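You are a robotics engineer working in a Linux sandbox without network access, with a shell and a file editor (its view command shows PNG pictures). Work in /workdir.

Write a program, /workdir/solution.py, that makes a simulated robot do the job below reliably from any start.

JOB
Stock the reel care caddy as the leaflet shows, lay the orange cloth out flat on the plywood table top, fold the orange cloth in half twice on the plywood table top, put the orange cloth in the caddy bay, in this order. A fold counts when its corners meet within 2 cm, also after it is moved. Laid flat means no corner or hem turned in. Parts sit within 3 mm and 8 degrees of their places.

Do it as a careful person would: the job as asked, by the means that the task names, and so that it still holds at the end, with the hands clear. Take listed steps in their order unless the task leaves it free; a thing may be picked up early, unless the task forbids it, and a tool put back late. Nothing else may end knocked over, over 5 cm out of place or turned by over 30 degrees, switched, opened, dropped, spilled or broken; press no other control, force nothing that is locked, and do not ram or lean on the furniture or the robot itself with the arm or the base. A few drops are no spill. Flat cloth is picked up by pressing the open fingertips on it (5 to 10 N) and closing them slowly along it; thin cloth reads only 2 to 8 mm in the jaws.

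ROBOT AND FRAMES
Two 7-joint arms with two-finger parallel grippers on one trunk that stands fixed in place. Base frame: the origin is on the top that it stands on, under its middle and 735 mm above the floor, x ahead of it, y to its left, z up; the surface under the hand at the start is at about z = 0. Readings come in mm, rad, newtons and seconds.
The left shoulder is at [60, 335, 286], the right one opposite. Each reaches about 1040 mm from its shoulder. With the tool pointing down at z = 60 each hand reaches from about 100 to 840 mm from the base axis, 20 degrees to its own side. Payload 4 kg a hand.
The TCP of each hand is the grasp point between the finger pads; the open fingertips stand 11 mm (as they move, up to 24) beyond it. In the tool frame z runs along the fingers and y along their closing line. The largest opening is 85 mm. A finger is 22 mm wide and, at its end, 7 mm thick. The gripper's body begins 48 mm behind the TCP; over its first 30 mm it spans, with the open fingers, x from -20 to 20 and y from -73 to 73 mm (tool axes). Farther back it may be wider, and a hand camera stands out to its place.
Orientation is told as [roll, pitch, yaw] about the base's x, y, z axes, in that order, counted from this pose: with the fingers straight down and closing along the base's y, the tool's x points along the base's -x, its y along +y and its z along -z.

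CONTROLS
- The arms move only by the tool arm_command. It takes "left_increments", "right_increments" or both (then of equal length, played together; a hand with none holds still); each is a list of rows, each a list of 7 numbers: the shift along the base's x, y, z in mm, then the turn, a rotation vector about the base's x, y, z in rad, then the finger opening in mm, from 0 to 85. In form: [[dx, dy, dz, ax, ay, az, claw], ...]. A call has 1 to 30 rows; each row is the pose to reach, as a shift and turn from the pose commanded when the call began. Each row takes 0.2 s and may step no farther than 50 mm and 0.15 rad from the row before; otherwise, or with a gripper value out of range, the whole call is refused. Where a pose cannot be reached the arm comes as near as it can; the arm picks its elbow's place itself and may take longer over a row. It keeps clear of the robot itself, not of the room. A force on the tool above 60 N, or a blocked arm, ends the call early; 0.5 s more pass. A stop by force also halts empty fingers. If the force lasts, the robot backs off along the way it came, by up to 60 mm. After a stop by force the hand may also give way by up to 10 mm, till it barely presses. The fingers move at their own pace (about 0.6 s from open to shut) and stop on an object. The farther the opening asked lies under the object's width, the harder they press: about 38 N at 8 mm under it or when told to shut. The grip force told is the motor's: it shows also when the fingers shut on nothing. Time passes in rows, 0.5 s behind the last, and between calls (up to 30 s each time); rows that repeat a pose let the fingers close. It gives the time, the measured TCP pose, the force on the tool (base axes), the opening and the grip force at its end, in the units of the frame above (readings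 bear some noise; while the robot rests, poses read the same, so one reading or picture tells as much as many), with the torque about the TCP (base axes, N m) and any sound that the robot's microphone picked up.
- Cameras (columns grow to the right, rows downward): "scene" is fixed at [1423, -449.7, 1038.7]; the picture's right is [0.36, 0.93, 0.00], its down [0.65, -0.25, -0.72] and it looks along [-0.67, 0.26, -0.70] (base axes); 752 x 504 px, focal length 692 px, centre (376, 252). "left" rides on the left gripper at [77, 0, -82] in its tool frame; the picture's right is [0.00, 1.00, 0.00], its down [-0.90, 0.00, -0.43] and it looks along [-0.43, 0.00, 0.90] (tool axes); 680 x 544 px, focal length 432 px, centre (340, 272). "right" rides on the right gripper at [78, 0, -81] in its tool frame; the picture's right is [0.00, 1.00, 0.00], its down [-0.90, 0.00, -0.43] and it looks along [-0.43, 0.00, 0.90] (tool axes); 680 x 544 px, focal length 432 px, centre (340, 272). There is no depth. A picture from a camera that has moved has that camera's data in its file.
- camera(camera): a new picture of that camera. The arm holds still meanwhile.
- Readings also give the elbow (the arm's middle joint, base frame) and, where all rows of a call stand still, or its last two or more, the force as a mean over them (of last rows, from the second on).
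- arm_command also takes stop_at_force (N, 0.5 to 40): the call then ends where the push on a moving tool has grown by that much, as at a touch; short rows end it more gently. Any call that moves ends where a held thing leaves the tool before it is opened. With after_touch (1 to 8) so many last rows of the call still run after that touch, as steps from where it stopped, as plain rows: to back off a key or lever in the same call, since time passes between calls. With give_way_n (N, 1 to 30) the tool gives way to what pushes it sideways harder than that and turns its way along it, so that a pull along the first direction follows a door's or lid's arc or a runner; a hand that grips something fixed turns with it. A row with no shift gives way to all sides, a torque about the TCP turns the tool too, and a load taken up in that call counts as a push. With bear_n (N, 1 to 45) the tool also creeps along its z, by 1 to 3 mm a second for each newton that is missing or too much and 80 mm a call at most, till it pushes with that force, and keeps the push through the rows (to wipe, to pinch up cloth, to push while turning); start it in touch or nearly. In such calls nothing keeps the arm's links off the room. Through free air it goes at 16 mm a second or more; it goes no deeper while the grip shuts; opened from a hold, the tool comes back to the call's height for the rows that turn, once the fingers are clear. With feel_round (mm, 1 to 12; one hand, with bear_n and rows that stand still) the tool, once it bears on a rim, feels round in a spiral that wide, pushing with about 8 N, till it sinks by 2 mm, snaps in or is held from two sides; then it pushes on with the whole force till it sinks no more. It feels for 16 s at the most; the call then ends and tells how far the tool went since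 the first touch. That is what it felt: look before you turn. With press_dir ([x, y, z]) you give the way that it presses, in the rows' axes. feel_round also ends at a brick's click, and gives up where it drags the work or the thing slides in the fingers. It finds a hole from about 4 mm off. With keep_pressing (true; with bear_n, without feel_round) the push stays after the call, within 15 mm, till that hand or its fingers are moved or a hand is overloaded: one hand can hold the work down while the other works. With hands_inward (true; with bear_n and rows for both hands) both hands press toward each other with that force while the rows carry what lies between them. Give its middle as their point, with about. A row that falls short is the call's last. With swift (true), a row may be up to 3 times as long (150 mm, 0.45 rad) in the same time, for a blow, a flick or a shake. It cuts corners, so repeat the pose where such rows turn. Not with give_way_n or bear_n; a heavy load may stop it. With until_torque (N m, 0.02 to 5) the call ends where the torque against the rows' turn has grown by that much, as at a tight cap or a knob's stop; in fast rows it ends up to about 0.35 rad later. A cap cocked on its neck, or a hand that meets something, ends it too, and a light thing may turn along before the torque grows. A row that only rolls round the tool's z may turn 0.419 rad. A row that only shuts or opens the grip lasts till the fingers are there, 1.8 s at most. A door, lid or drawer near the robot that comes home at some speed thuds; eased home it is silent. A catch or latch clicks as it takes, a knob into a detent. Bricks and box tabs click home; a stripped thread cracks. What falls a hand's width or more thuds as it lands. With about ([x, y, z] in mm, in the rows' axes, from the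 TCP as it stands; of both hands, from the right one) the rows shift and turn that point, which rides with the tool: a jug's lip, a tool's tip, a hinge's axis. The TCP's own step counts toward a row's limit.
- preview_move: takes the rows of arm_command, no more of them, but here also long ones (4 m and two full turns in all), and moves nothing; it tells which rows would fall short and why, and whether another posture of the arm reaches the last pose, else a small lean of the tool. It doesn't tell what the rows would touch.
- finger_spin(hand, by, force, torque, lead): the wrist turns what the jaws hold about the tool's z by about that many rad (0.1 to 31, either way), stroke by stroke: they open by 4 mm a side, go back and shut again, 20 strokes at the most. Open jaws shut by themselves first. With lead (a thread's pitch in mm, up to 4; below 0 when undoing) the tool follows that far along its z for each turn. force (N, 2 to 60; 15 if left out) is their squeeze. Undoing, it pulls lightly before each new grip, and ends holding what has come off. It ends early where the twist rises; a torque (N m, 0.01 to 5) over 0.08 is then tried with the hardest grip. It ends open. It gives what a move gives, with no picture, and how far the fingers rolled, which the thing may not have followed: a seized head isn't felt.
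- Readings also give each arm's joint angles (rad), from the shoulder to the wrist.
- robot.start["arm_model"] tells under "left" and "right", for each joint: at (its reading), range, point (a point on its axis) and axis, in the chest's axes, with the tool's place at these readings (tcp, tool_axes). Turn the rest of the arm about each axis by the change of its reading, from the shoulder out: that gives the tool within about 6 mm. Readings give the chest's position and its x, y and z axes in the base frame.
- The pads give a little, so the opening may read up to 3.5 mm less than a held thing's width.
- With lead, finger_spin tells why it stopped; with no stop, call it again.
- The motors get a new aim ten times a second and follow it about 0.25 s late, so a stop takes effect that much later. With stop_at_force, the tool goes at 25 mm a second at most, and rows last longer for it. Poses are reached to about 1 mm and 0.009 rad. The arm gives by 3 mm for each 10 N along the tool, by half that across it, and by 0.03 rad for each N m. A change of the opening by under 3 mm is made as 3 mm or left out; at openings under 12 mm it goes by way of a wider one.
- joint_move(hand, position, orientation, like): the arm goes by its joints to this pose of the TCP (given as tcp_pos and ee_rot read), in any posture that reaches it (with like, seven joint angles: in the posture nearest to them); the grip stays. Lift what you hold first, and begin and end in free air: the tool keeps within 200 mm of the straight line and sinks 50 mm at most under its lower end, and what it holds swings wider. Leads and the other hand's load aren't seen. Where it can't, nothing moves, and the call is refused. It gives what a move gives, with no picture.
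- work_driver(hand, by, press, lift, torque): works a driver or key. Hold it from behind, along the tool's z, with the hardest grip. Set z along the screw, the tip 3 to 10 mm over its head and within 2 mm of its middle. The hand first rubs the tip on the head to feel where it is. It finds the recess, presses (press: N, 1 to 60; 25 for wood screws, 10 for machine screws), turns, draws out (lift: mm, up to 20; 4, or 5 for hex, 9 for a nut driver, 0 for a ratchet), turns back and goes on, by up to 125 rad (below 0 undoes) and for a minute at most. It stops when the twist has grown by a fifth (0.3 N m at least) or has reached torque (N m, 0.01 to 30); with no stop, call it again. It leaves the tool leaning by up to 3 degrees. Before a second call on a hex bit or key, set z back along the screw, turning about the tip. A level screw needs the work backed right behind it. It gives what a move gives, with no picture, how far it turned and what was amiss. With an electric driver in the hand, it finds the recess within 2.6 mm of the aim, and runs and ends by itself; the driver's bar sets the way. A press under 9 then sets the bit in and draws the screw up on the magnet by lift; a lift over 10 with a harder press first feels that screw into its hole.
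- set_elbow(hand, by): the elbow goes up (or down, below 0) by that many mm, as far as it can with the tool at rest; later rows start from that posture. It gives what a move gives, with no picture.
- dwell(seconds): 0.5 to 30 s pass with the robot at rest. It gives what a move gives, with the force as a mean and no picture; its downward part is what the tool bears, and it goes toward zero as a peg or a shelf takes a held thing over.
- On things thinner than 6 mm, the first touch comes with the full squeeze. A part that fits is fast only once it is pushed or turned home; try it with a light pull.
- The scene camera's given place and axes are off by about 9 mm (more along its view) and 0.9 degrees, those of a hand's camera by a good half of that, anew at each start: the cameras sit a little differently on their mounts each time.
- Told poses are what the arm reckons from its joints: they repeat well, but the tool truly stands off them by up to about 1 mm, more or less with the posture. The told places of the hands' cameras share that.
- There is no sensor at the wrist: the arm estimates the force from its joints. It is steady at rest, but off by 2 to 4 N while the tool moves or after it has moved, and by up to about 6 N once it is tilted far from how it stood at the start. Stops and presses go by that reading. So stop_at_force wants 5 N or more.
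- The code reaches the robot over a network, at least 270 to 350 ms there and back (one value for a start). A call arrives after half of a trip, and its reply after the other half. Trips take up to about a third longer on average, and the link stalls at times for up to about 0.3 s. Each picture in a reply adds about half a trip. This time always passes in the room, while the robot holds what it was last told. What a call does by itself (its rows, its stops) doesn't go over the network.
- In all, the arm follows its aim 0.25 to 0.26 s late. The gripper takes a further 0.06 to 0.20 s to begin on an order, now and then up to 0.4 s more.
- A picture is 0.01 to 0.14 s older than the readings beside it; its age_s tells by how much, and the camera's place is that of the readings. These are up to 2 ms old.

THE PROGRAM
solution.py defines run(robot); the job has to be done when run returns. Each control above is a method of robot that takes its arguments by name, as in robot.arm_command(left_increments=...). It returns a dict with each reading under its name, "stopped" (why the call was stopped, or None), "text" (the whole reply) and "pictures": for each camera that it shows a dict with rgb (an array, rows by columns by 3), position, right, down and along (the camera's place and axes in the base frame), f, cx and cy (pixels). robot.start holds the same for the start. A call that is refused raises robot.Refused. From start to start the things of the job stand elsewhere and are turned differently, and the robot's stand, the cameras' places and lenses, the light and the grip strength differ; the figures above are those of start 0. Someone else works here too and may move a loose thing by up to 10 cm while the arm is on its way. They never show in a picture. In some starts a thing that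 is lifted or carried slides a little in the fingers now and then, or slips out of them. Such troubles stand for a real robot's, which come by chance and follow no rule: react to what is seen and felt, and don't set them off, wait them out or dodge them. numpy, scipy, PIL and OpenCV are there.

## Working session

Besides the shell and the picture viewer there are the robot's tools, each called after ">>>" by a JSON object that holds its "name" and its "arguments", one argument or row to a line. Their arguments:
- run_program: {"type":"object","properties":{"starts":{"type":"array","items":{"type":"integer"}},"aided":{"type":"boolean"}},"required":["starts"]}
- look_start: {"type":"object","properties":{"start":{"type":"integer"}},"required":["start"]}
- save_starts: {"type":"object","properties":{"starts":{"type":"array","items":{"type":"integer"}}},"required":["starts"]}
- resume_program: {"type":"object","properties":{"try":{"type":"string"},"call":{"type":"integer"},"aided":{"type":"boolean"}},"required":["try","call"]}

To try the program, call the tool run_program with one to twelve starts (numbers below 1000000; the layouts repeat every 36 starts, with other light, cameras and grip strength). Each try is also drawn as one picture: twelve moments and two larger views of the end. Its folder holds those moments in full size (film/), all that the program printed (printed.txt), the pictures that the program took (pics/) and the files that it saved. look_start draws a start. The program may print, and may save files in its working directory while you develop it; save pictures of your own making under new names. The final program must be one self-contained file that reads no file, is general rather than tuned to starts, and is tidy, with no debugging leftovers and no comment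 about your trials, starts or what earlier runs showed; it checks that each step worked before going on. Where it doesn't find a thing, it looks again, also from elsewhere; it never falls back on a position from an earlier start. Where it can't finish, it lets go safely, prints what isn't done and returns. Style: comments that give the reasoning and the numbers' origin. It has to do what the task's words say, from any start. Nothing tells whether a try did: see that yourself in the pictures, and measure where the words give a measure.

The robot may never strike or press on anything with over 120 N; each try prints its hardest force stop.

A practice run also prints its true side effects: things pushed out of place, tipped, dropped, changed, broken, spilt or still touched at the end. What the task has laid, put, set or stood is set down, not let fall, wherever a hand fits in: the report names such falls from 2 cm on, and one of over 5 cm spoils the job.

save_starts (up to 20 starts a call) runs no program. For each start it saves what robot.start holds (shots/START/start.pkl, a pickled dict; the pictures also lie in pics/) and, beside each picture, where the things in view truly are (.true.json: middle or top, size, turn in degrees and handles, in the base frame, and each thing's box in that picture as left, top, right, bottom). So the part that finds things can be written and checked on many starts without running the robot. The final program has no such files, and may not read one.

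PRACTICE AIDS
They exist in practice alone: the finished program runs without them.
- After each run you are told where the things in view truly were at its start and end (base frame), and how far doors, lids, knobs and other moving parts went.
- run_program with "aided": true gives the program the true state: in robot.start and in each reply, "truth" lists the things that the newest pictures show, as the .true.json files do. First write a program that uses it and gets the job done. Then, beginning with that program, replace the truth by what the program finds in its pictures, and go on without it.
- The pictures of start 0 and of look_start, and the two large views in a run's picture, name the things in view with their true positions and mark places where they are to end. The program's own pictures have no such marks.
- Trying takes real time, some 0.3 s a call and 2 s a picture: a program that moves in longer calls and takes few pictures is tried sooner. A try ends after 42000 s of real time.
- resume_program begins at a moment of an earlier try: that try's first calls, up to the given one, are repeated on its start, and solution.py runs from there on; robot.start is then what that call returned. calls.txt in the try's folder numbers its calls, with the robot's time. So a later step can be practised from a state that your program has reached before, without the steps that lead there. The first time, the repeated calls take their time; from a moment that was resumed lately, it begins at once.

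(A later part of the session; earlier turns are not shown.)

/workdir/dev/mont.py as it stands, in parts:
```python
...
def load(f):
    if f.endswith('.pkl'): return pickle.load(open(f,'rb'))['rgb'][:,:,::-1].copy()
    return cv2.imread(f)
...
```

View /workdir/tmp/v.jpg

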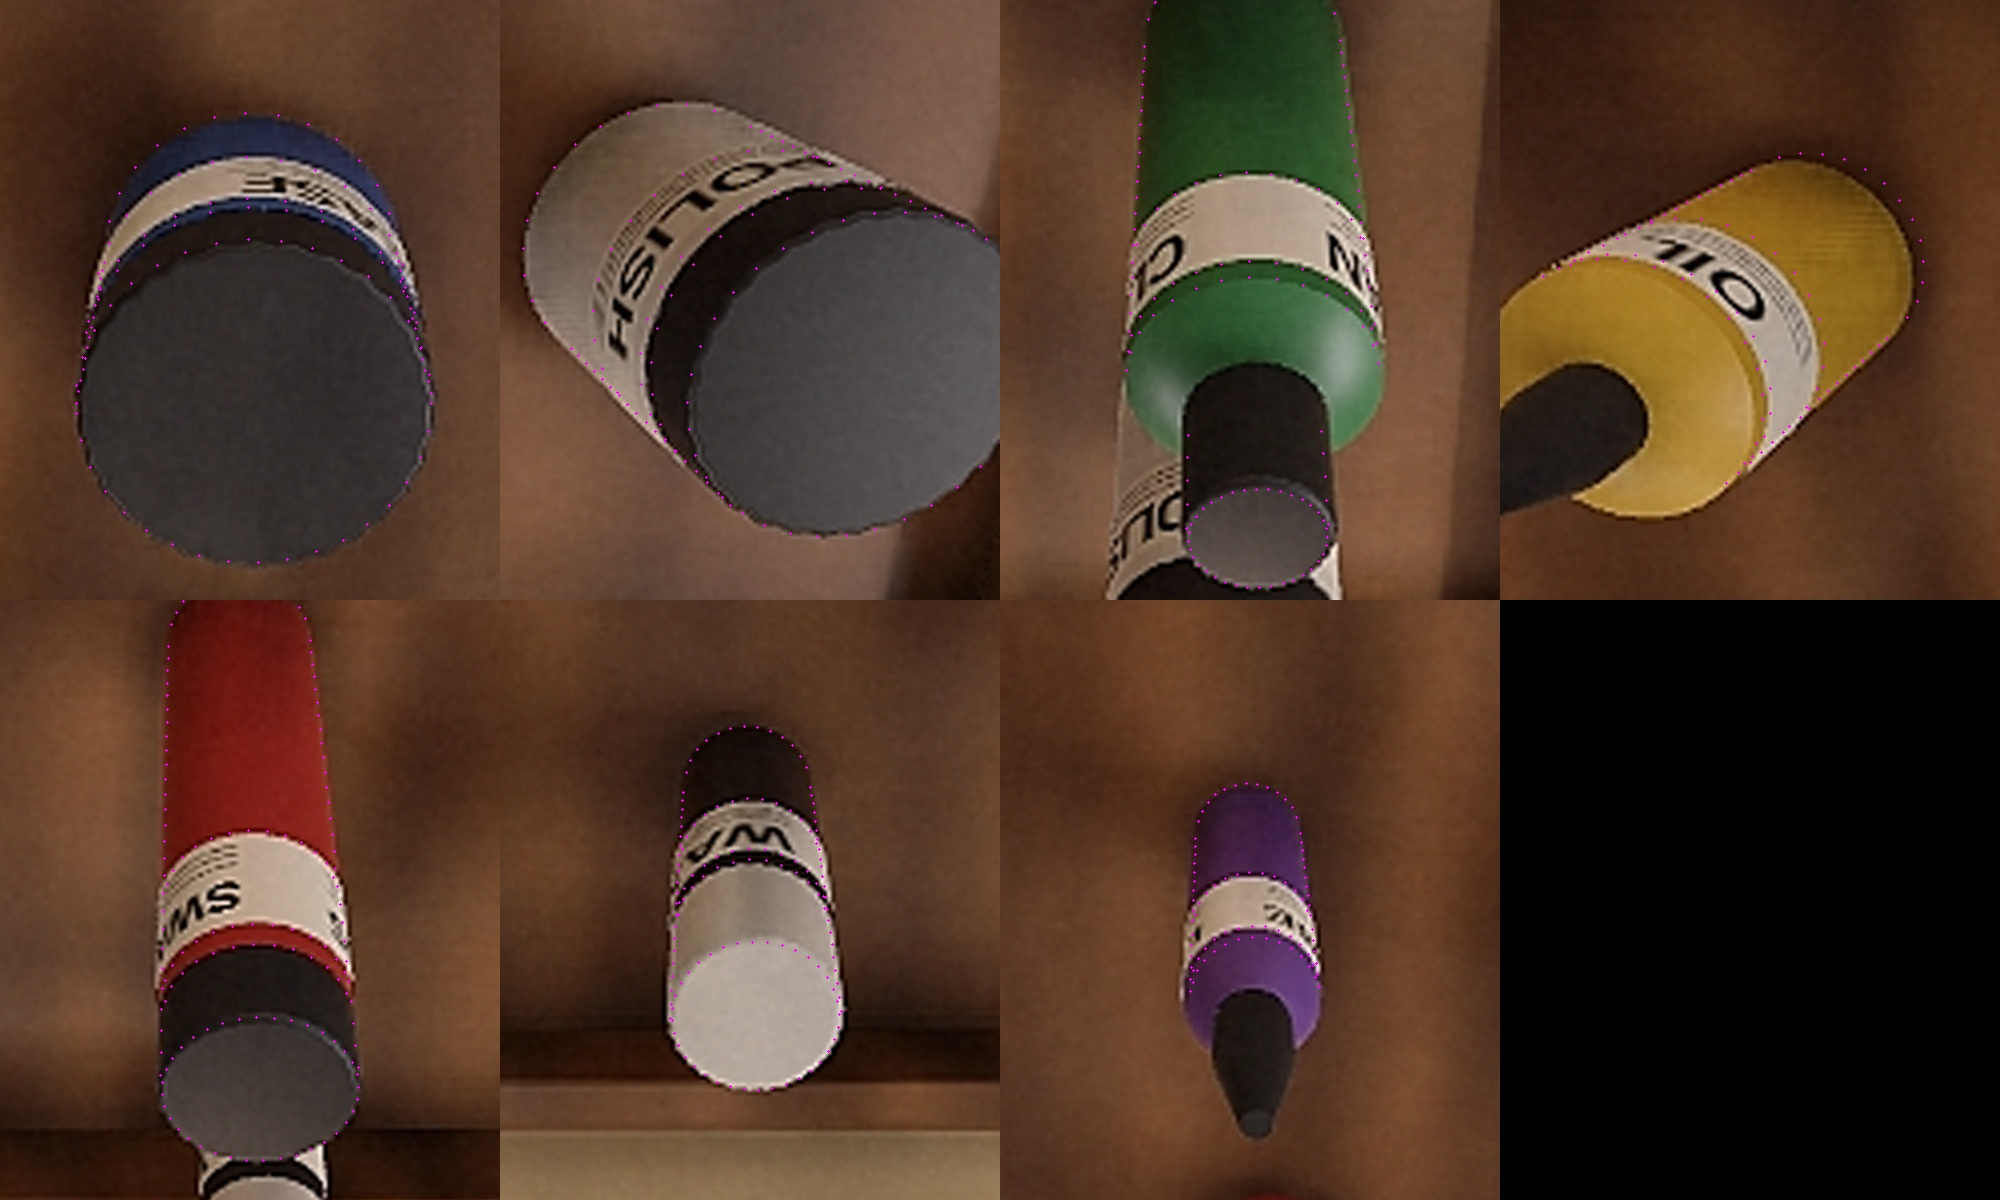

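```bash
cd /workdir; ls -la . src dev tmp | head -120; cat dev/lib0.py
```

```text
.:
total 44
drwxr-xr-x  9 agent agent 4096 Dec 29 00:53 .
drwxr-xr-x 22 root  root  4096 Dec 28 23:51 ..
drwxr-xr-x  2 agent agent 4096 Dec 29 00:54 dev
drwxr-xr-x  2 agent agent 4096 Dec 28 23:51 pics
drwxr-xr-x 21 agent agent 4096 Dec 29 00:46 runs
drwxr-xr-x 42 agent agent 4096 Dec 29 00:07 shots
-rw-r--r--  1 agent agent 7023 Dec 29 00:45 solution.py
drwxr-xr-x  2 agent agent 4096 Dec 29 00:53 src
drwxr-xr-x  3 agent agent 4096 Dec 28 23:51 start0
drwxr-xr-x  2 agent agent 4096 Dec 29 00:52 tmp

dev:
total 72
drwxr-xr-x 2 agent agent 4096 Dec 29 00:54 .
drwxr-xr-x 9 agent agent 4096 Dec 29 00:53 ..
-rw-r--r-- 1 agent agent  977 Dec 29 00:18 e1.py
-rw-r--r-- 1 agent agent 1971 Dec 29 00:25 e2.py
-rw-r--r-- 1 agent agent 2342 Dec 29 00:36 e3.py
-rw-r--r-- 1 agent agent 1660 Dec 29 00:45 e4.py
-rw-r--r-- 1 agent agent 5363 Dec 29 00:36 lib0.py
-rw-r--r-- 1 agent agent 1132 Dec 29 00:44 m1.py
-rw-r--r-- 1 agent agent 1056 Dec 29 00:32 mont.py
-rw-r--r-- 1 agent agent 1429 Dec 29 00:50 t1.py
-rw-r--r-- 1 agent agent 1461 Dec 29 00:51 t2.py
-rw-r--r-- 1 agent agent 1302 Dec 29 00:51 t3.py
-rw-r--r-- 1 agent agent 2602 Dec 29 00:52 t4.py
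-rw-r--r-- 1 agent agent  899 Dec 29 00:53 t5.py
-rw-r--r-- 1 agent agent 1801 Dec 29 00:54 t6.py
-rw-r--r-- 1 agent agent 5972 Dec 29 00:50 vis1.py

src:
total 32
drwxr-xr-x 2 agent agent 4096 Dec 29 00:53 .
drwxr-xr-x 9 agent agent 4096 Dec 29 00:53 ..
-rw-r--r-- 1 agent agent 1925 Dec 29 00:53 10_head.py
-rw-r--r-- 1 agent agent 2537 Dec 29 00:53 20_view.py
-rw-r--r-- 1 agent agent 5903 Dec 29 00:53 30_caddy.py
-rw-r--r-- 1 agent agent 7099 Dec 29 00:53 40_parts.py

tmp:
total 3860
drwxr-xr-x 2 agent agent   4096 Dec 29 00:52 .
drwxr-xr-x 9 agent agent   4096 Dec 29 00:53 ..
-rw-r--r-- 1 agent agent   1206 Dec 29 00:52 cal007.pkl
-rw-r--r-- 1 agent agent 873689 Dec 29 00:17 sheet0.jpg
-rw-r--r-- 1 agent agent 917597 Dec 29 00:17 sheet1.jpg
-rw-r--r-- 1 agent agent 903775 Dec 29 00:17 sheet2.jpg
-rw-r--r-- 1 agent agent 877477 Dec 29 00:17 sheet3.jpg
-rw-r--r-- 1 agent agent 355135 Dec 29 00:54 v.jpg
import time, json, pickle, os, sys
import numpy as np, cv2
from scipy.spatial.transform import Rotation as Rot
np.set_printoptions(precision=1, suppress=True, linewidth=160)
LOG = open('log.txt', 'w')
def log(*a): print(*a, file=LOG, flush=True)
R0 = np.diag([-1.0, 1.0, -1.0])
def rot_of(rpy): return Rot.from_euler('xyz', rpy).as_matrix() @ R0
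def rpy_of(R): return Rot.from_matrix(R @ R0.T).as_euler('xyz')
def tool(yaw, tilt=0.0, toward=0.0):
    """yaw deg; the fingers lean by tilt deg toward the heading 'toward'"""
    a = np.radians(toward)
    return Rot.from_rotvec(np.radians(tilt) * np.array([np.sin(a), -np.cos(a), 0])).as_matrix() @ rot_of([0, 0, np.radians(yaw)])
class Bot:
    def __init__(s, robot):
        s.r = robot; s.last = robot.start; s.cmd = {}; s.log = []
        for h in ('left', 'right'):
            s.cmd[h] = [s.pos(h), s.rot(h), float(np.clip(s.last[h + '_gripper_width'], 0, 85))]
        s.t0 = time.time()
    def pos(s, h): return np.array(s.last[h + '_tcp_pos'], float)
    def rot(s, h): return rot_of(s.last[h + '_ee_rot'])
    def take(s, rep):
        s.last = {**s.last, **rep}
        return rep
    def sync(s, h): s.cmd[h][0] = s.pos(h); s.cmd[h][1] = s.rot(h)
    def play(s, paths, **kw):
        n = max(len(p) for p in paths.values())
        for h in paths: paths[h] = list(paths[h]) + [paths[h][-1]] * (n - len(paths[h]))
        for i in range(0, n, 30):
            a = {}
            for h, path in paths.items():
                p0, Q0, _ = s.cmd[h]
                a[h + '_increments'] = [[*map(float, p - p0), *map(float, Rot.from_matrix(Q @ Q0.T).as_rotvec()), float(w)] for p, Q, w in path[i:i + 30]]
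            rep = s.take(s.r.arm_command(**a, **kw))
            for h, path in paths.items():
                p, Q, w = path[i:i + 30][-1]
                s.cmd[h] = [np.array(p, float), Q, w]
                if rep['stopped'] or 'bear_n' in kw: s.sync(h)
            if rep['stopped']: break
        return rep
    def path(s, h, pts, step=40, astep=0.13, start=None):
        p0, Q0, w0 = start or s.cmd[h]; out = []
        for pt in pts:
            p, Q, w = pt[:3]
            p = p0 if p is None else np.array(p, float); Q = Q0 if Q is None else Q; w = w0 if w is None else w
            rv = Rot.from_matrix(Q @ Q0.T).as_rotvec()
            n = pt[3] if len(pt) > 3 else max(1, int(np.ceil(max(np.linalg.norm(p - p0) / step, np.linalg.norm(rv) / astep))))
            for k in range(1, n + 1):
                t = k / n
                out.append((p0 + t * (p - p0), Rot.from_rotvec(t * rv).as_matrix() @ Q0, w0 + t * (w - w0)))
            p0, Q0, w0 = p, Q, w
        return out
    def go(s, h, *pts, step=40, **kw):
        return s.play({h: s.path(h, pts, step)}, **kw)
    def jm(s, h, p, Q, **kw):
        rep = s.take(s.r.joint_move(hand=h, position=[float(v) for v in p], orientation=[float(v) for v in rpy_of(Q)], **kw)); s.sync(h); return rep
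    def shot(s, cam, name=None):
        rep = s.take(s.r.camera(camera=cam)); pic = dict(rep['pictures'][cam])
        pic['truth'] = rep.get('truth'); pic['cam'] = cam
        if cam != 'scene': pic['tcp'] = s.pos(cam); pic['R'] = s.rot(cam)
        if name: pickle.dump(pic, open(name + '.pkl', 'wb'))
        return pic
    def say(s, tag, h='right'):
        l = s.last
        print(f"[{time.time()-s.t0:.0f}s real, {l['clock']:.1f}s] {tag}: pos", s.pos(h), 'cmd', s.cmd[h][0], 'rpy', np.degrees(l[h + '_ee_rot']), 'F', l[h + '_force'], 'w', l[h + '_gripper_width'], l[h + '_grip_force'], 'q', l[h + '_joint angles'], 'stop', (l['stopped'] or '')[:70], flush=True, file=LOG)
    def cloth(s):
        for t in s.last.get('truth') or []:
            if 'cloth' in t['name']: return t
SH = {'left': np.array([60, 335, 286.]), 'right': np.array([60, -335, 286.])}
def reach_pose(h, p, yaw_off=0.0, min_tilt=0.0, L=700):
    d = np.array(p, float) - SH[h]; head = np.degrees(np.arctan2(d[1], d[0]))
    for t in np.arange(min_tilt, 100, 1.0):
        Q = tool(180 + head + yaw_off, t, head)
        if np.linalg.norm(p - 310 * Q[:, 2] - SH[h]) < L: break
    return Q
def look_pose(cam_pos, target, up=(0, 0, 1)):
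    a = np.array(target, float) - cam_pos; a /= np.linalg.norm(a)
    r = np.cross(a, up); r /= np.linalg.norm(r); d = np.cross(a, r)
    C = np.array([[0, 1, 0], [-0.9025, 0, -0.4308], [-0.4308, 0, 0.9025]]).T
    Q = np.stack([r, d, a], 1) @ C.T
    u, _, vt = np.linalg.svd(Q); Q = u @ vt
    return np.array(cam_pos, float) - Q @ np.array([77.5, 0, -81.5]), Q

def both(b, L, R, step=40, **kw):
    ptsL, ptsR = [], []; pl, pr = b.cmd['left'], b.cmd['right']; out = {'left': [], 'right': []}
    for l, r in zip(L, R):
        n = max(len(b.path('left', [l], step, start=pl)), len(b.path('right', [r], step, start=pr)))
        out['left'] += b.path('left', [(*l[:3], n)], start=pl); out['right'] += b.path('right', [(*r[:3], n)], start=pr)
        pl, pr = out['left'][-1], out['right'][-1]
    return b.play(out, **kw)
def tip_drop(Q, w):
    ext = 24 - 13 * (max(w - 10, 0) / 75) ** 2
    return -Q[2, 2] * ext + 11 * abs(Q[2, 0])
def fpose(h, p, head, min_tilt=0.0, L=712):
    for t in np.arange(min_tilt, 100, 1.0):
        Q = tool(180 + head, t, head)
        if np.linalg.norm(p - 310 * Q[:, 2] - SH[h]) < L: break
    return Q
def own(b):
    c = b.cloth()
    return np.array(c['own_corners'], float), c
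```

```bash
cd /workdir; cat src/10_head.py src/20_view.py src/30_caddy.py
```

```text
"""Stock the reel care caddy, spread the orange cloth, fold it twice and lay it in the bay.

Lengths are in mm and angles in rad unless a name says degrees. Caddy coordinates are
(u, v, z): from the caddy's middle, u along the rack toward its smallest hole, v toward
the rack and the leaflet behind it, z up from the table.
"""
import itertools
from collections import namedtuple

import cv2
import numpy as np
from scipy.ndimage import gaussian_filter1d
from scipy.optimize import least_squares
from scipy.spatial.transform import Rotation as Rot

UP = np.array([0.0, 0.0, 1.0])
HANDS = ("left", "right")


class Trouble(Exception):
    """A step can't be finished; the text says what is missing."""


def unit(v):
    v = np.asarray(v, float)
    return v / np.maximum(np.linalg.norm(v, axis=-1, keepdims=True), 1e-9)


def dist(a, b):
    return float(np.linalg.norm(np.asarray(a, float) - np.asarray(b, float)))


def at(p, z):
    """The point over p at the height z."""
    return np.array([p[0], p[1], z], float)


def heading(v):
    return float(np.arctan2(v[1], v[0]))


def toward(angle):
    return np.array([np.cos(angle), np.sin(angle), 0.0])


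def wrap(angle, period=2 * np.pi):
    return (angle + period / 2) % period - period / 2


def turn(angle):
    c, s = np.cos(angle), np.sin(angle)
    return np.array([[c, -s, 0.0], [s, c, 0.0], [0.0, 0.0, 1.0]])


def to_base(pose, points):
    """Points of a frame that lies at pose (x, y, yaw) on the table, in the base frame."""
    return np.asarray(points, float) @ turn(pose[2]).T + at(pose, 0)


def from_base(pose, points):
    return (np.asarray(points, float) - at(pose, 0)) @ turn(pose[2])


def grid(centre, half, step, z):
    """Level grid of points: rows run along y, columns along x."""
    x, y = np.meshgrid(*(np.arange(-h, h + step / 2, step) for h in half))
    return np.stack([x + centre[0], y + centre[1], np.full(x.shape, float(z))], -1)


# ---------------------------------------------------------------------------- pictures

class View:
    """One picture of a hand camera. mount (shift, turn) corrects the camera's told place."""

    def __init__(self, picture, mount):
        self.rgb, self.f = picture["rgb"], picture["f"]
        self.middle = np.array([picture["cx"], picture["cy"]]) - 0.5
        axes = np.column_stack([picture[k] for k in ("right", "down", "along")])
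        self.told = np.array(picture["position"], float), Rot.from_matrix(axes).as_matrix()
        self.place(mount)
        # In logarithms, light and colour cast are offsets and drop out of differences.
        self.log = np.log(cv2.GaussianBlur(self.rgb.astype(np.float32), (0, 0), 0.8) + 6)
        self.grey = self.log.mean(2)

    def place(self, mount):
        p, R = self.told
        self.p, self.R = p + R @ mount[:3], R @ Rot.from_rotvec(mount[3:]).as_matrix()
        return self

    def project(self, points):
        q = (np.asarray(points, float) - self.p) @ self.R
        return self.middle + self.f * q[..., :2] / np.maximum(q[..., 2:], 1e-3)

    def on_level(self, pixels, z):
        """Where the rays through these pixels meet the level z."""
        flat = (np.asarray(pixels, float) - self.middle) / self.f
        ray = np.concatenate([flat, np.ones(flat.shape[:-1] + (1,))], -1) @ self.R.T
        return self.p + ray * (z - self.p[2]) / ray[..., 2:]

    def sees(self, pixels):
        """False outside the picture and behind the wide-open fingers and the palm."""
        u, v = pixels[..., 0], pixels[..., 1]
        height, width = self.grey.shape
        side, low = np.abs(u - self.middle[0]) / self.f, (v - self.middle[1]) / self.f
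        fingers = (low > 0.07) & (side > 0.24) & (side < 0.43 + low) | (low > 0.56)
        return (u > 3) & (u < width - 4) & (v > 3) & (v < height - 4) & ~fingers

    def sample(self, image, pixels):
        flat = pixels.reshape(-1, 2).astype(np.float32)
        rows = np.resize(flat, (len(flat) // 1000 + 1, 1000, 2))   # remap wants a table
        out = cv2.remap(image, rows, None, cv2.INTER_LINEAR, borderMode=cv2.BORDER_REPLICATE)
        out = out.reshape((-1,) + image.shape[2:])[:len(flat)]
        return out.reshape(pixels.shape[:-1] + image.shape[2:])

    def tones(self, reference):
        """Red over green, green over blue and brightness, each against a reference colour."""
        r, g, b = cv2.split(self.log - reference.astype(np.float32))
        return cv2.merge([r - g, g - b, (r + g + b) / 3])


# --------------------------------------------------------------------------- the caddy

# The caddy's build, measured on calibrated pictures of it.
CADDY_HALF = np.array([139.0, 135.0])
BAY_MIDDLE, BAY_HALF, BAY_Z = np.array([0.0, -26.0]), np.array([131.0, 101.0]), 8.0
RACK_V, RACK_HALF_WIDTH, RACK_Z = 105.0, 30.0, 28.0
HOLE_U = np.array([-107.0, -59.0, -15.5, 24.0, 59.5, 91.0, 119.0])
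HOLE_D = np.array([39.0, 34.0, 30.0, 26.0, 22.0, 18.0, 15.0])
HOLE_V, HOLE_Z = 108.0, 8.0
LABEL_V, LABEL_HALF = 82.0, np.array([12.75, 4.8])


def rack_edges():
    """Points on the holes' rims and the labels' borders, with normals from dark to light."""
    ring = np.array([toward(a)[:2] for a in np.arange(24) * np.pi / 12])
    points, normals = [], []
    for u, d in zip(HOLE_U, HOLE_D):
        points += list([u, HOLE_V] + ring * d / 2)
        normals += list(ring)
        for s in (-1, 1):
            points += [[u + 4.5 * k, LABEL_V + s * LABEL_HALF[1]] for k in range(-2, 3)]
            points += [[u + s * LABEL_HALF[0], LABEL_V + 2.5 * k] for k in (-1, 1)]
            normals += [[0, -s]] * 5 + [[-s, 0]] * 2
    return np.array([at(p, RACK_Z) for p in points]), np.array([at(n, 0) for n in normals])


RACK_POINTS, RACK_NORMALS = rack_edges()


def find_rack(view, centre, half, angles):
    """Match dark holes beside white labels in a top view; gives (correlation, caddy pose)."""
    step = 2.5
    ground = grid(centre, (half, half), step, RACK_Z)
    pixels = view.project(ground)
    top = view.sample(view.grey, pixels)
    top = (top - cv2.GaussianBlur(top, (0, 0), 20 / step)) * view.sees(pixels)
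    patch = grid((0, 0), (140, 140), step, 0)
    best = -1.0, None
    for angle in angles:
        u, v, _ = np.moveaxis(patch @ turn(angle) + [0, RACK_V, 0], -1, 0)
        du = np.abs(u[..., None] - HOLE_U)
        holes = (np.hypot(du, v[..., None] - HOLE_V) < HOLE_D / 2).any(-1)
        labels = (du < LABEL_HALF[0]).any(-1) & (np.abs(v - LABEL_V) < LABEL_HALF[1])
        rack = (np.abs(u) < CADDY_HALF[0] - 2) & (np.abs(v - RACK_V) < RACK_HALF_WIDTH - 2)
        pattern = labels * 1.0 - holes
        pattern = ((pattern - pattern[rack].mean()) * rack).astype(np.float32)
        match = cv2.matchTemplate(top, pattern, cv2.TM_CCORR)
        energy = cv2.matchTemplate(top * top, rack.astype(np.float32), cv2.TM_CCORR)
        score = match / np.sqrt((np.abs(energy) + 0.01 * rack.sum()) * (pattern ** 2).sum())
        j, i = np.unravel_index(score.argmax(), score.shape)
        if score[j, i] > best[0]:
            middle = ground[j + len(patch) // 2, i + len(patch) // 2] - turn(angle)[:, 1] * RACK_V
            best = score[j, i], np.array([middle[0], middle[1], wrap(angle)])
    return best


def measure_rack(view, pose, reach):
    """The steepest step within reach of each rack edge: (indices, pixels, pixel normals)."""
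    def pixels_of(offsets):
        return view.project(to_base(pose, RACK_POINTS + offsets))

    pixels = pixels_of(0)
    across = pixels_of(RACK_NORMALS) - pixels
    normal = unit((pixels_of(np.cross(UP, RACK_NORMALS)) - pixels)[:, ::-1] * [1, -1])
    normal *= np.sign((normal * across).sum(1))[:, None]
    steps = np.linspace(-1, 1, 41) * max(2.5, reach * np.linalg.norm(across, axis=1).mean())
    pitch = steps[1] - steps[0]
    profile = np.exp(view.sample(view.grey, pixels[:, None] + steps[:, None] * normal[:, None]))
    slope = gaussian_filter1d(profile, 0.6 / pitch, axis=1, order=1, mode="nearest") / pitch
    peak = slope.argmax(1)
    good = (peak % 40 > 0) & view.sees(pixels) & (slope.max(1) > 0.05 * profile.mean(1))
    a, b, c = (slope[np.arange(len(peak)), np.clip(peak + k, 0, 40)] for k in (-1, 0, 1))
    offset = steps[peak] + pitch * 0.5 * (a - c) / np.minimum(a - 2 * b + c, -1e-9)
    return np.flatnonzero(good), (pixels + offset[:, None] * normal)[good], normal[good]


def rack_misfit(view, pose, edges):
    index, pixels, normal = edges
    return ((view.project(to_base(pose, RACK_POINTS[index])) - pixels) * normal).sum(1)


def fit_rack(view, pose, free_height=False):
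    """Refine the pose on one picture; gives (share of edges that fit, pose, edges).

    free_height lets the camera's height give, as it must before the camera is calibrated.
    """
    place, x = view.p, np.append(pose, 0.0)

    def misfit(x):
        view.p = place + UP * x[3] * free_height
        return np.append(rack_misfit(view, x, edges), 0.01 * x[3])

    share = 0.0
    for reach in (4.0, 2.5, 1.2):
        edges = measure_rack(view, x, reach)
        if len(edges[0]) < 30:
            share = 0.0
            break
        x = least_squares(misfit, x, loss="soft_l1", f_scale=0.5, x_scale=[1, 1, 0.01, 1]).x
        share = (np.abs(misfit(x)) < 1).sum() / len(RACK_POINTS)
    view.p = place
    return share, x[:3], edges


def fit_mount(sightings, pose):
    """The caddy's pose and the camera's mount that explain all (view, edges) at once."""
    spread = np.array([8, 8, 12, 0.015, 0.015, 0.015])   # how far a mount is told to be off

    def misfit(x):
        errors = [rack_misfit(view.place(x[3:]), x, edges) for view, edges in sightings]
        return np.concatenate(errors + [x[3:] / spread])

    x = least_squares(misfit, np.append(pose, np.zeros(6)), loss="soft_l1", f_scale=0.5,
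                      x_scale="jac").x
    worst = max(np.median(np.abs(rack_misfit(view.place(x[3:]), x, edges)))
                for view, edges in sightings)
    return x[:3], x[3:], worst


def label_white(view, pose):
    """The colour of the rack's labels in this picture: the reference for all other colours."""
    spots = np.concatenate([grid((u, LABEL_V), (11, 3.5), 1, RACK_Z) for u in HOLE_U])
    pixels = view.project(to_base(pose, spots))
    colours = view.sample(view.log, pixels)[view.sees(pixels)]
    bright = colours.mean(1)
    return np.median(colours[bright >= np.percentile(bright, 70)], 0)
```

```bash
cd /workdir; cat src/40_parts.py; cat dev/t5.py; cat dev/t6.py; cat dev/mont.py; cat dev/e4.py
```

```text
# ---------------------------------------------------------------------- the containers

# Mean and spread of each paint in View.tones against the labels' white. The flat top of
# a black cap mirrors the ceiling and looks grey ("lid").
PAINTS = {
    "blue": ((-0.15, -0.45, -1.5), (0.20, 0.17, 0.55)),
    "green": ((-0.40, 0.55, -1.4), (0.22, 0.20, 0.55)),
    "yellow": ((0.27, 1.00, -0.8), (0.15, 0.28, 0.55)),
    "red": ((1.05, 0.28, -1.4), (0.27, 0.20, 0.55)),
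    "purple": ((0.50, -0.58, -1.2), (0.20, 0.25, 0.55)),
    "white": ((0.04, 0.03, -0.35), (0.10, 0.12, 0.40)),
    "black": ((0.14, 0.06, -1.95), (0.18, 0.18, 0.45)),
    "lid": ((-0.03, -0.10, -1.05), (0.10, 0.11, 0.50)),
}

# bands: (height of the upper end, radius there, paint), from the foot up.
Part = namedtuple("Part", "name hole radius bands")


def container(name, hole, radius, paint, label, shoulder, neck, height, cap="black"):
    """A round container with a 15 mm label; neck is (height, radius) where the cap begins."""
    bands = [(label, radius, paint), (label + 15, radius, "white"), (shoulder, radius, paint)]
    if neck:
        bands.append((neck[0], neck[1], paint))
    bands.append((height, neck[2] if neck else radius, cap))
    return Part(name, hole, radius, bands)


# In the leaflet's order: step 2 the two jars, step 3 the two bottles, step 4 the three
# tubes. The holes shrink along the rack, each 2 mm wider than its container.
PARTS = [
    container("grease jar", 0, 18.5, "blue", 19, 37, None, 47),
    container("polish jar", 1, 16.0, "white", 27, 45, None, 55),
    container("cleaner bottle", 2, 14.0, "green", 47.5, 65, (72, 7.0, 7.0), 87),
    container("reel oil bottle", 3, 12.0, "yellow", 35, 52, (59, 4.5, 1.3), 81),
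    container("swab tube", 4, 10.0, "red", 54, 72, None, 82),
    container("wax stick", 5, 8.0, "black", 26, 44, None, 64, cap="white"),
    container("graphite tube", 6, 6.5, "purple", 31, 49, (55, 3.5, 1.3), 75),
]

# Where a container is: the middle of its foot, its axis, and how well the picture agrees.
Sighting = namedtuple("Sighting", "foot axis score")


def height_of(part):
    return part.bands[-1][0]


def sections(part):
    """(lower height, lower radius, upper height, upper radius, paint) of each band."""
    low = (0.0, part.radius)
    for z, r, paint in part.bands:
        yield (*low, z, r, paint)
        low = z, r


def facing(axis, sight):
    """Two unit vectors across the axis: toward the camera and to the side of that."""
    front = unit(sight - axis * (sight @ axis) + 1e-6 * np.cross(axis, [1, 2, 3]))
    return front, np.cross(axis, front)


def skin(part, axis, sight):
    """Surface points (from the foot) that face a camera in the direction sight, by paint."""
    front, side = facing(axis, sight)
    around = np.array([np.cos(a) * front + np.sin(a) * side for a in np.linspace(-1.1, 1.1, 7)])
    patches = {}
    for z0, r0, z1, r1, paint in sections(part):
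        for t in np.arange(2.0, z1 - z0 - 0.9, 5.0) / (z1 - z0):
            patches.setdefault(paint, []).append(axis * (z0 + t * (z1 - z0))
                                                 + around * (r0 + t * (r1 - r0)))
    z, r, paint = part.bands[-1]
    if r > 5 and sight @ axis > 0.5:
        disc = np.concatenate([around * 0.8, around * -0.8, around[::3] * 0.3]) * r + axis * z
        patches.setdefault("lid" if paint == "black" else paint, []).append(disc)
    return {paint: np.concatenate(rows) for paint, rows in patches.items()}


def contours(part, axis, sight):
    """Points and tangents (from the foot) of the outline and of the borders between bands."""
    front, side = facing(axis, sight)
    points, tangents = [], []

    def arc(z, r, angles):
        for a in angles:
            points.append(axis * z + r * (np.cos(a) * front + np.sin(a) * side))
            tangents.append(np.cos(a) * side - np.sin(a) * front)

    for z0, r0, z1, r1, paint in sections(part):
        if r0 == part.radius:
            arc(z0, r0, np.linspace(-1.3, 1.3, 13))
        if r0 == r1:
            for z, s in itertools.product(np.arange(z0 + 1.5, z1, 3.0), (-1, 1)):
                points.append(axis * z + s * side * (r0 + 0.2))
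                tangents.append(axis)
    z, r, _ = part.bands[-1]
    if r > 5:
        arc(z, r, np.arange(36) * np.pi / 18)
    return np.array(points), np.array(tangents)


def paint_maps(view, white):
    """For each paint, how much each pixel looks like it (0 to 1)."""
    tones = view.tones(white)
    return {name: np.exp(-0.5 * (((tones - np.float32(mean)) / np.float32(spread)) ** 2).sum(2))
            for name, (mean, spread) in PAINTS.items()}


def likeness(view, maps, part, feet, axis):
    """How well the container's paints match at each of these feet; all paints count alike."""
    scores = np.zeros(len(feet))
    sights = unit(view.p - feet - axis * height_of(part) / 2)
    groups = np.unique(np.round(sights * 5), axis=0, return_inverse=True)[1].ravel()
    for group in np.unique(groups):   # feet seen from much the same side share their points
        members = groups == group
        shares = []
        for paint, points in skin(part, axis, unit(sights[members].mean(0))).items():
            pixels = view.project(feet[members, None] + points)
            shares.append((view.sample(maps[paint], pixels) * view.sees(pixels)).mean(1))
        scores[members] = np.prod(np.array(shares) + 0.03, axis=0) ** (1 / len(shares))
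    return scores


def sharpen(view, part, foot, axis):
    """Shift the foot on its level till the container's contours lie on the picture's edges."""
    slopes = [cv2.Sobel(view.log, cv2.CV_32F, *order) / 8 for order in ((1, 0), (0, 1))]
    for half, step in ((4.0, 0.5), (0.6, 0.1)):
        points, tangents = contours(part, axis, unit(view.p - foot - axis * height_of(part) / 2))
        along = unit(view.project(foot + points + tangents) - view.project(foot + points))
        feet = grid(foot, (half, half), step, foot[2]).reshape(-1, 3)
        pixels = view.project(feet[:, None] + points)
        across = (view.sample(slopes[0], pixels) * along[:, 1:]
                  - view.sample(slopes[1], pixels) * along[:, :1])
        strength = np.sqrt(np.linalg.norm(across, axis=-1)) * view.sees(pixels)
        foot = feet[strength.sum(1).argmax()]
    return foot


def floor_under(pose, points):
    """Height of what a container rests on there; NaN on the caddy's walls and its rack."""
    local = from_base(pose, points)[..., :2]
    floor = np.where((np.abs(local) < CADDY_HALF).all(-1), np.nan, 0.0)
    return np.where((np.abs(local - BAY_MIDDLE) < BAY_HALF).all(-1), BAY_Z, floor)


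def find_standing(view, maps, part, pose, centre, half):
    """The best place for the container upright in the bay or on the table round centre."""
    feet = grid(centre, (half, half), 3.0, 0).reshape(-1, 3)
    feet[:, 2] = floor_under(pose, feet)
    feet = feet[~np.isnan(feet[:, 2])]
    foot = sharpen(view, part, feet[likeness(view, maps, part, feet, UP).argmax()], UP)
    return Sighting(foot, UP, likeness(view, maps, part, foot[None], UP)[0])


import glob,pickle,time
for f in sorted(glob.glob('src/[1-4]*.py')): exec(open(f).read())
np.set_printoptions(precision=2,suppress=True,linewidth=170)
cal=pickle.load(open('tmp/cal007.pkl','rb'))
TR=np.array([(70,-75),(-70,-75),(0,-78),(95,10),(-32,8),(-95,5),(32,12)])
for (s,h),x in cal.items():
    if (h=='r')!=(s not in (1,31)): continue
    pose=x[:3]; white=None
    for n in [h+'c1','h0','h1','h2','h3']:
        v=View(pickle.load(open(f'runs/007_start{s}/{n}.pkl','rb')),x[3:])
        if n!='h1': white=label_white(v,pose)
        t=time.time(); maps=paint_maps(v,white); o=''
        for k,p in enumerate(PARTS):
            if n in('h1','h2','h3') and k!={'h1':0,'h2':5,'h3':6}[n]: continue
            r=find_standing(v,maps,p,pose,pose,150); e=from_base(pose,r.foot)[:2]-TR[k]
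            o+=' %s %.2f (%.1f,%.1f)'%(p.name[:3],r.score,*e)
        print(s,n,'%.1fs'%(time.time()-t),o)
import glob,pickle,time,os
for f in sorted(glob.glob('src/[1-4]*.py')): exec(open(f).read())
np.set_printoptions(precision=2,suppress=True,linewidth=170)
cal=pickle.load(open('tmp/cal007.pkl','rb'))
TR=np.array([(70,-75),(-70,-75),(0,-78),(95,10),(-32,8),(-95,5),(32,12)],float)
ims=[]
for k,p in enumerate(PARTS):
  rows=[]
  for (s,h),x in cal.items():
    pose=x[:3]
    for n in [h+'c0',h+'c1',h+'c2']+(['h0','h1','h2','h3','h4'] if (h=='r')==(s not in (1,31)) else []):
        v=View(pickle.load(open(f'runs/007_start{s}/{n}.pkl','rb')),x[3:])
        b=to_base(pose,[*TR[k],8]); d=unit(v.p-b-UP*30)
        if d[2]>0.95 or not v.sees(v.project(np.array([b,b+UP*height_of(p)]))).all(): continue
        f=sharpen(v,p,b,UP); e=f-b; hd=unit(at(d,0))
        rows.append([*(e@turn(pose[2]))[:2],*(hd@turn(pose[2]))[:2],e@hd,np.hypot(*d[:2])/d[2]])
        if s==3 and n=={0:'h1',1:'h2',2:'h3',3:'h1',4:'h3',5:'h2',6:'h3'}[k] or s==3 and k==2 and n=='h1':
            im=cv2.resize(v.rgb[:,:,::-1],None,fx=4,fy=4,interpolation=cv2.INTER_CUBIC)
            uv=(v.project(f+contours(p,UP,d)[0])+.5)*4-.5
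            for q in uv: cv2.circle(im,tuple(int(round(t)) for t in q),1,(255,0,255),-1)
            c=uv.mean(0).astype(int); im=cv2.copyMakeBorder(im,400,400,400,400,0); ims.append(im[c[1]+100:c[1]+700,c[0]+150:c[0]+650])
  r=np.array(rows); r=r[np.hypot(r[:,0],r[:,1])<3]
  A=np.zeros((2*len(r),4)); A[0::2,0]=1; A[1::2,1]=1; A[0::2,2]=r[:,2]; A[1::2,2]=r[:,3]; A[0::2,3]=r[:,2]*r[:,5]; A[1::2,3]=r[:,3]*r[:,5]
  sol=np.linalg.lstsq(A[:,[0,1,3]],r[:,:2].ravel(),rcond=None)[0]
  print(p.name,len(r),'offset',sol[:2],'z too high by',sol[2],'rms',(A[:,[0,1,3]]@sol-r[:,:2].ravel()).std())
ims+= [ims[0]*0]*(8-len(ims))
cv2.imwrite('tmp/v.jpg',np.vstack([np.hstack(ims[:4]),np.hstack(ims[4:8])]))
import sys,pickle,cv2,numpy as np,glob
def load(f):
    if f.endswith('.pkl'): return pickle.load(open(f,'rb'))['rgb'][:,:,::-1].copy()
    return cv2.imread(f)
def mont(ims,cols,w=480,out='tmp/v.jpg',labels=None):
    h=int(w*ims[0].shape[0]/ims[0].shape[1]); o=[]
    for k,im in enumerate(ims):
        s=min(w/im.shape[1],h/im.shape[0]); r=cv2.resize(im,None,fx=s,fy=s,interpolation=cv2.INTER_AREA if s<1 else cv2.INTER_CUBIC)
        c=np.zeros((h,w,3),np.uint8); r=r[:h,:w]; c[:r.shape[0],:r.shape[1]]=r
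        if labels: cv2.putText(c,labels[k],(4,14),0,0.5,(0,0,0),3); cv2.putText(c,labels[k],(4,14),0,0.5,(255,255,255),1)
        o.append(c)
    while len(o)%cols: o.append(np.zeros((h,w,3),np.uint8))
    cv2.imwrite(out,np.vstack([np.hstack(o[i:i+cols]) for i in range(0,len(o),cols)]),[1,90])
if __name__=='__main__':
    cols=int(sys.argv[1]); w=int(sys.argv[2]); fs=sys.argv[3:]
    mont([load(f) for f in fs],cols,w,labels=[f.replace('runs/','').replace('_start','s').replace('.pkl','').replace('pics/','').replace('.png','') for f in fs])
def run(robot):
    b = Bot(robot)
    T = {t['name']: t for t in robot.start['truth']}
    cad = T['reel care caddy']; a = np.radians(cad['yaw']); c = np.array([*cad['centre'][:2], 0]); U = np.array([np.cos(a), np.sin(a), 0]); V = np.array([-np.sin(a), np.cos(a), 0])
    W = lambda u, v, z: c + u * U + v * V + [0, 0, z]
    up = lambda h: (np.r_[b.pos(h)[:2], 450], None, None)
    both(b, [up('left')], [up('right')])
    for h, s in (('left', 1), ('right', -1)):
        b.jm(h, [380, s * 400, 450], tool(180), like=[0, 0.3, 0, 1.3, 0, 1.4, 0]); b.say('park', h)
    for h, s in (('right', -1), ('left', 1)):
        def view(name, cam, target, up):
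            p, Q = look_pose(np.array(cam, float), target, up)
            rep = b.go(h, (p, Q, 85), (None, None, None, 1)); b.sync(h); b.say(name + str(p), h); b.shot(h, h[0] + name)
        view('ov', [430, -60, 560], [400, -80, 0], (1, 0, 0))
        d = W(0, 60, 0) - SH[h]; head = np.arctan2(d[1], d[0])
        for k, (off, z) in enumerate(((-70, 330), (0, 400), (70, 300))):
            e = np.array([np.cos(head + np.radians(off)), np.sin(head + np.radians(off)), 0])
            view('c%d' % k, W(0, 60, z) + 60 * e, W(0, 70, 0) - 70 * e, e)
        if (h == 'right') == (abs(a) < 0.1):
            Q = tool(180 + cad['yaw'])
            for k, (u, v, z) in enumerate(((-40, 0, 230), (70, -75, 130), (-95, 5, 130), (32, 12, 130), (0, 105, 130))):
                b.go(h, (W(u, v, z), Q, 85), (None, None, None, 1)); b.sync(h); b.say('hover', h); b.shot(h, 'h%d' % k)
            b.go(h, (W(0, 50, 400), Q, 85))
        b.go(h, ([380, s * 400, 450], tool(180), 85)); b.sync(h); b.say('parked', h)
```

```bash
cd /workdir; ls runs runs/006_start17 runs/007_start3; python3 dev/mont.py 3 600 start0/pics/000_scene.png runs/007_start3/rov.pkl runs/007_start3/rc1.pkl runs/007_start3/h0.pkl runs/007_start3/h1.pkl runs/007_start3/h4.pkl; python3 - <<'E'
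import json
t=json.load(open('shots/0/pics/'+sorted(__import__('os').listdir('shots/0/pics'))[0].replace('.json','').replace('.png','').replace('.true','')+'.true.json')) if False else None
import glob
f=sorted(glob.glob('shots/0/**/*scene*.true.json',recursive=True)); print(f); print(open(f[0]).read()[:5000])
E
```

```text
runs:
002_start1
004_start0
005_start0
005_start2
005_start29
005_start8
006_start10
006_start13
006_start17
006_start2
006_start22
006_start29
006_start30
006_start7
007_start1
007_start3
007_start31
007_start34
007_start5

runs/006_start17:
a3.pkl
calls.txt
film
film.png
l2.pkl
log.txt
pics
pleft.pkl
pright.pkl
printed.txt
r2.pkl
s1.pkl
s2.pkl
s3.pkl
solution.py

runs/007_start3:
calls.txt
film
film.png
h0.pkl
h1.pkl
h2.pkl
h3.pkl
h4.pkl
lc0.pkl
lc1.pkl
lc2.pkl
log.txt
lov.pkl
pics
printed.txt
rc0.pkl
rc1.pkl
rc2.pkl
rov.pkl
solution.py
['shots/0/pics/000_scene.true.json']
{"time_s": 0.0, "things": [{"name": "grease jar", "centre": [515.0, -77.0, 32.0], "size": [38.0, 38.0, 47.0], "yaw": 42.0, "tilt": 0, "foot_top_z": [8.0, 55.0], "box": [381, 259, 400, 288]}, {"name": "polish jar", "centre": [375.0, -77.0, 36.0], "size": [33.0, 33.0, 55.0], "yaw": -42.0, "tilt": 0, "foot_top_z": [8.0, 63.0], "box": [359, 215, 374, 243]}, {"name": "cleaner bottle", "centre": [445.0, -80.0, 52.0], "size": [29.0, 29.0, 87.0], "yaw": 0.0, "tilt": 0, "foot_top_z": [8.0, 95.0], "box": [370, 227, 384, 264]}, {"name": "reel oil bottle", "centre": [540.0, 8.0, 49.0], "size": [25.0, 25.0, 81.0], "yaw": 57.0, "tilt": 0, "foot_top_z": [8.0, 89.0], "box": [427, 250, 441, 283]}, {"name": "swab tube", "centre": [413.0, 6.0, 49.0], "size": [21.0, 21.0, 82.0], "yaw": -19.0, "tilt": 0, "foot_top_z": [8.0, 90.0], "box": [403, 209, 414, 243]}, {"name": "wax stick", "centre": [350.0,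 3.0, 40.0], "size": [17.0, 17.0, 64.0], "yaw": -57.0, "tilt": 0, "foot_top_z": [8.0, 72.0], "box": [392, 198, 400, 225]}, {"name": "graphite tube", "centre": [477.0, 10.0, 46.0], "size": [14.0, 14.0, 75.0], "yaw": 19.0, "tilt": 0, "foot_top_z": [8.0, 83.0], "box": [419, 232, 426, 260]}, {"name": "orange cloth", "centre": [895.0, 69.0, 21.0], "corners": [[997.0, -5.0, 10.0], [932.0, 197.0, 11.0], [840.0, 196.0, 1.0], [818.0, -8.0, 5.0]], "top_z": 70.0, "own_corners": [[830.0, -16.0, 7.0], [904.0, 41.0, 1.0], [997.0, -5.0, 10.0], [840.0, 196.0, 1.0]], "lies_open": 0.29, "box": [489, 361, 625, 470]}, {"name": "plywood table top", "top": [445.0, -2.0, 0.0], "size": [1210.0, 790.0], "yaw": 0.0}, {"name": "caddy bay", "top": [445.0, -28.0, 8.0], "size": [262.0, 202.0], "yaw": 0.0}, {"name": "caddy leaflet", "centre": [418.0, 261.0, 133.0], "size": [420.0, 193.0, 265.0], "yaw": 0.0, "tilt": 0, "foot_top_z": [0.0, 265.0], "box": [435, 84, 614, 290]}, {"name": "reel care caddy", "centre": [445.0, -2.0, 14.0], "size": [278.0, 270.0, 28.0], "yaw": 0.0, "tilt": 0, "foot_top_z": [0.0, 28.0], "box": [331, 191, 498, 315]}]}
```

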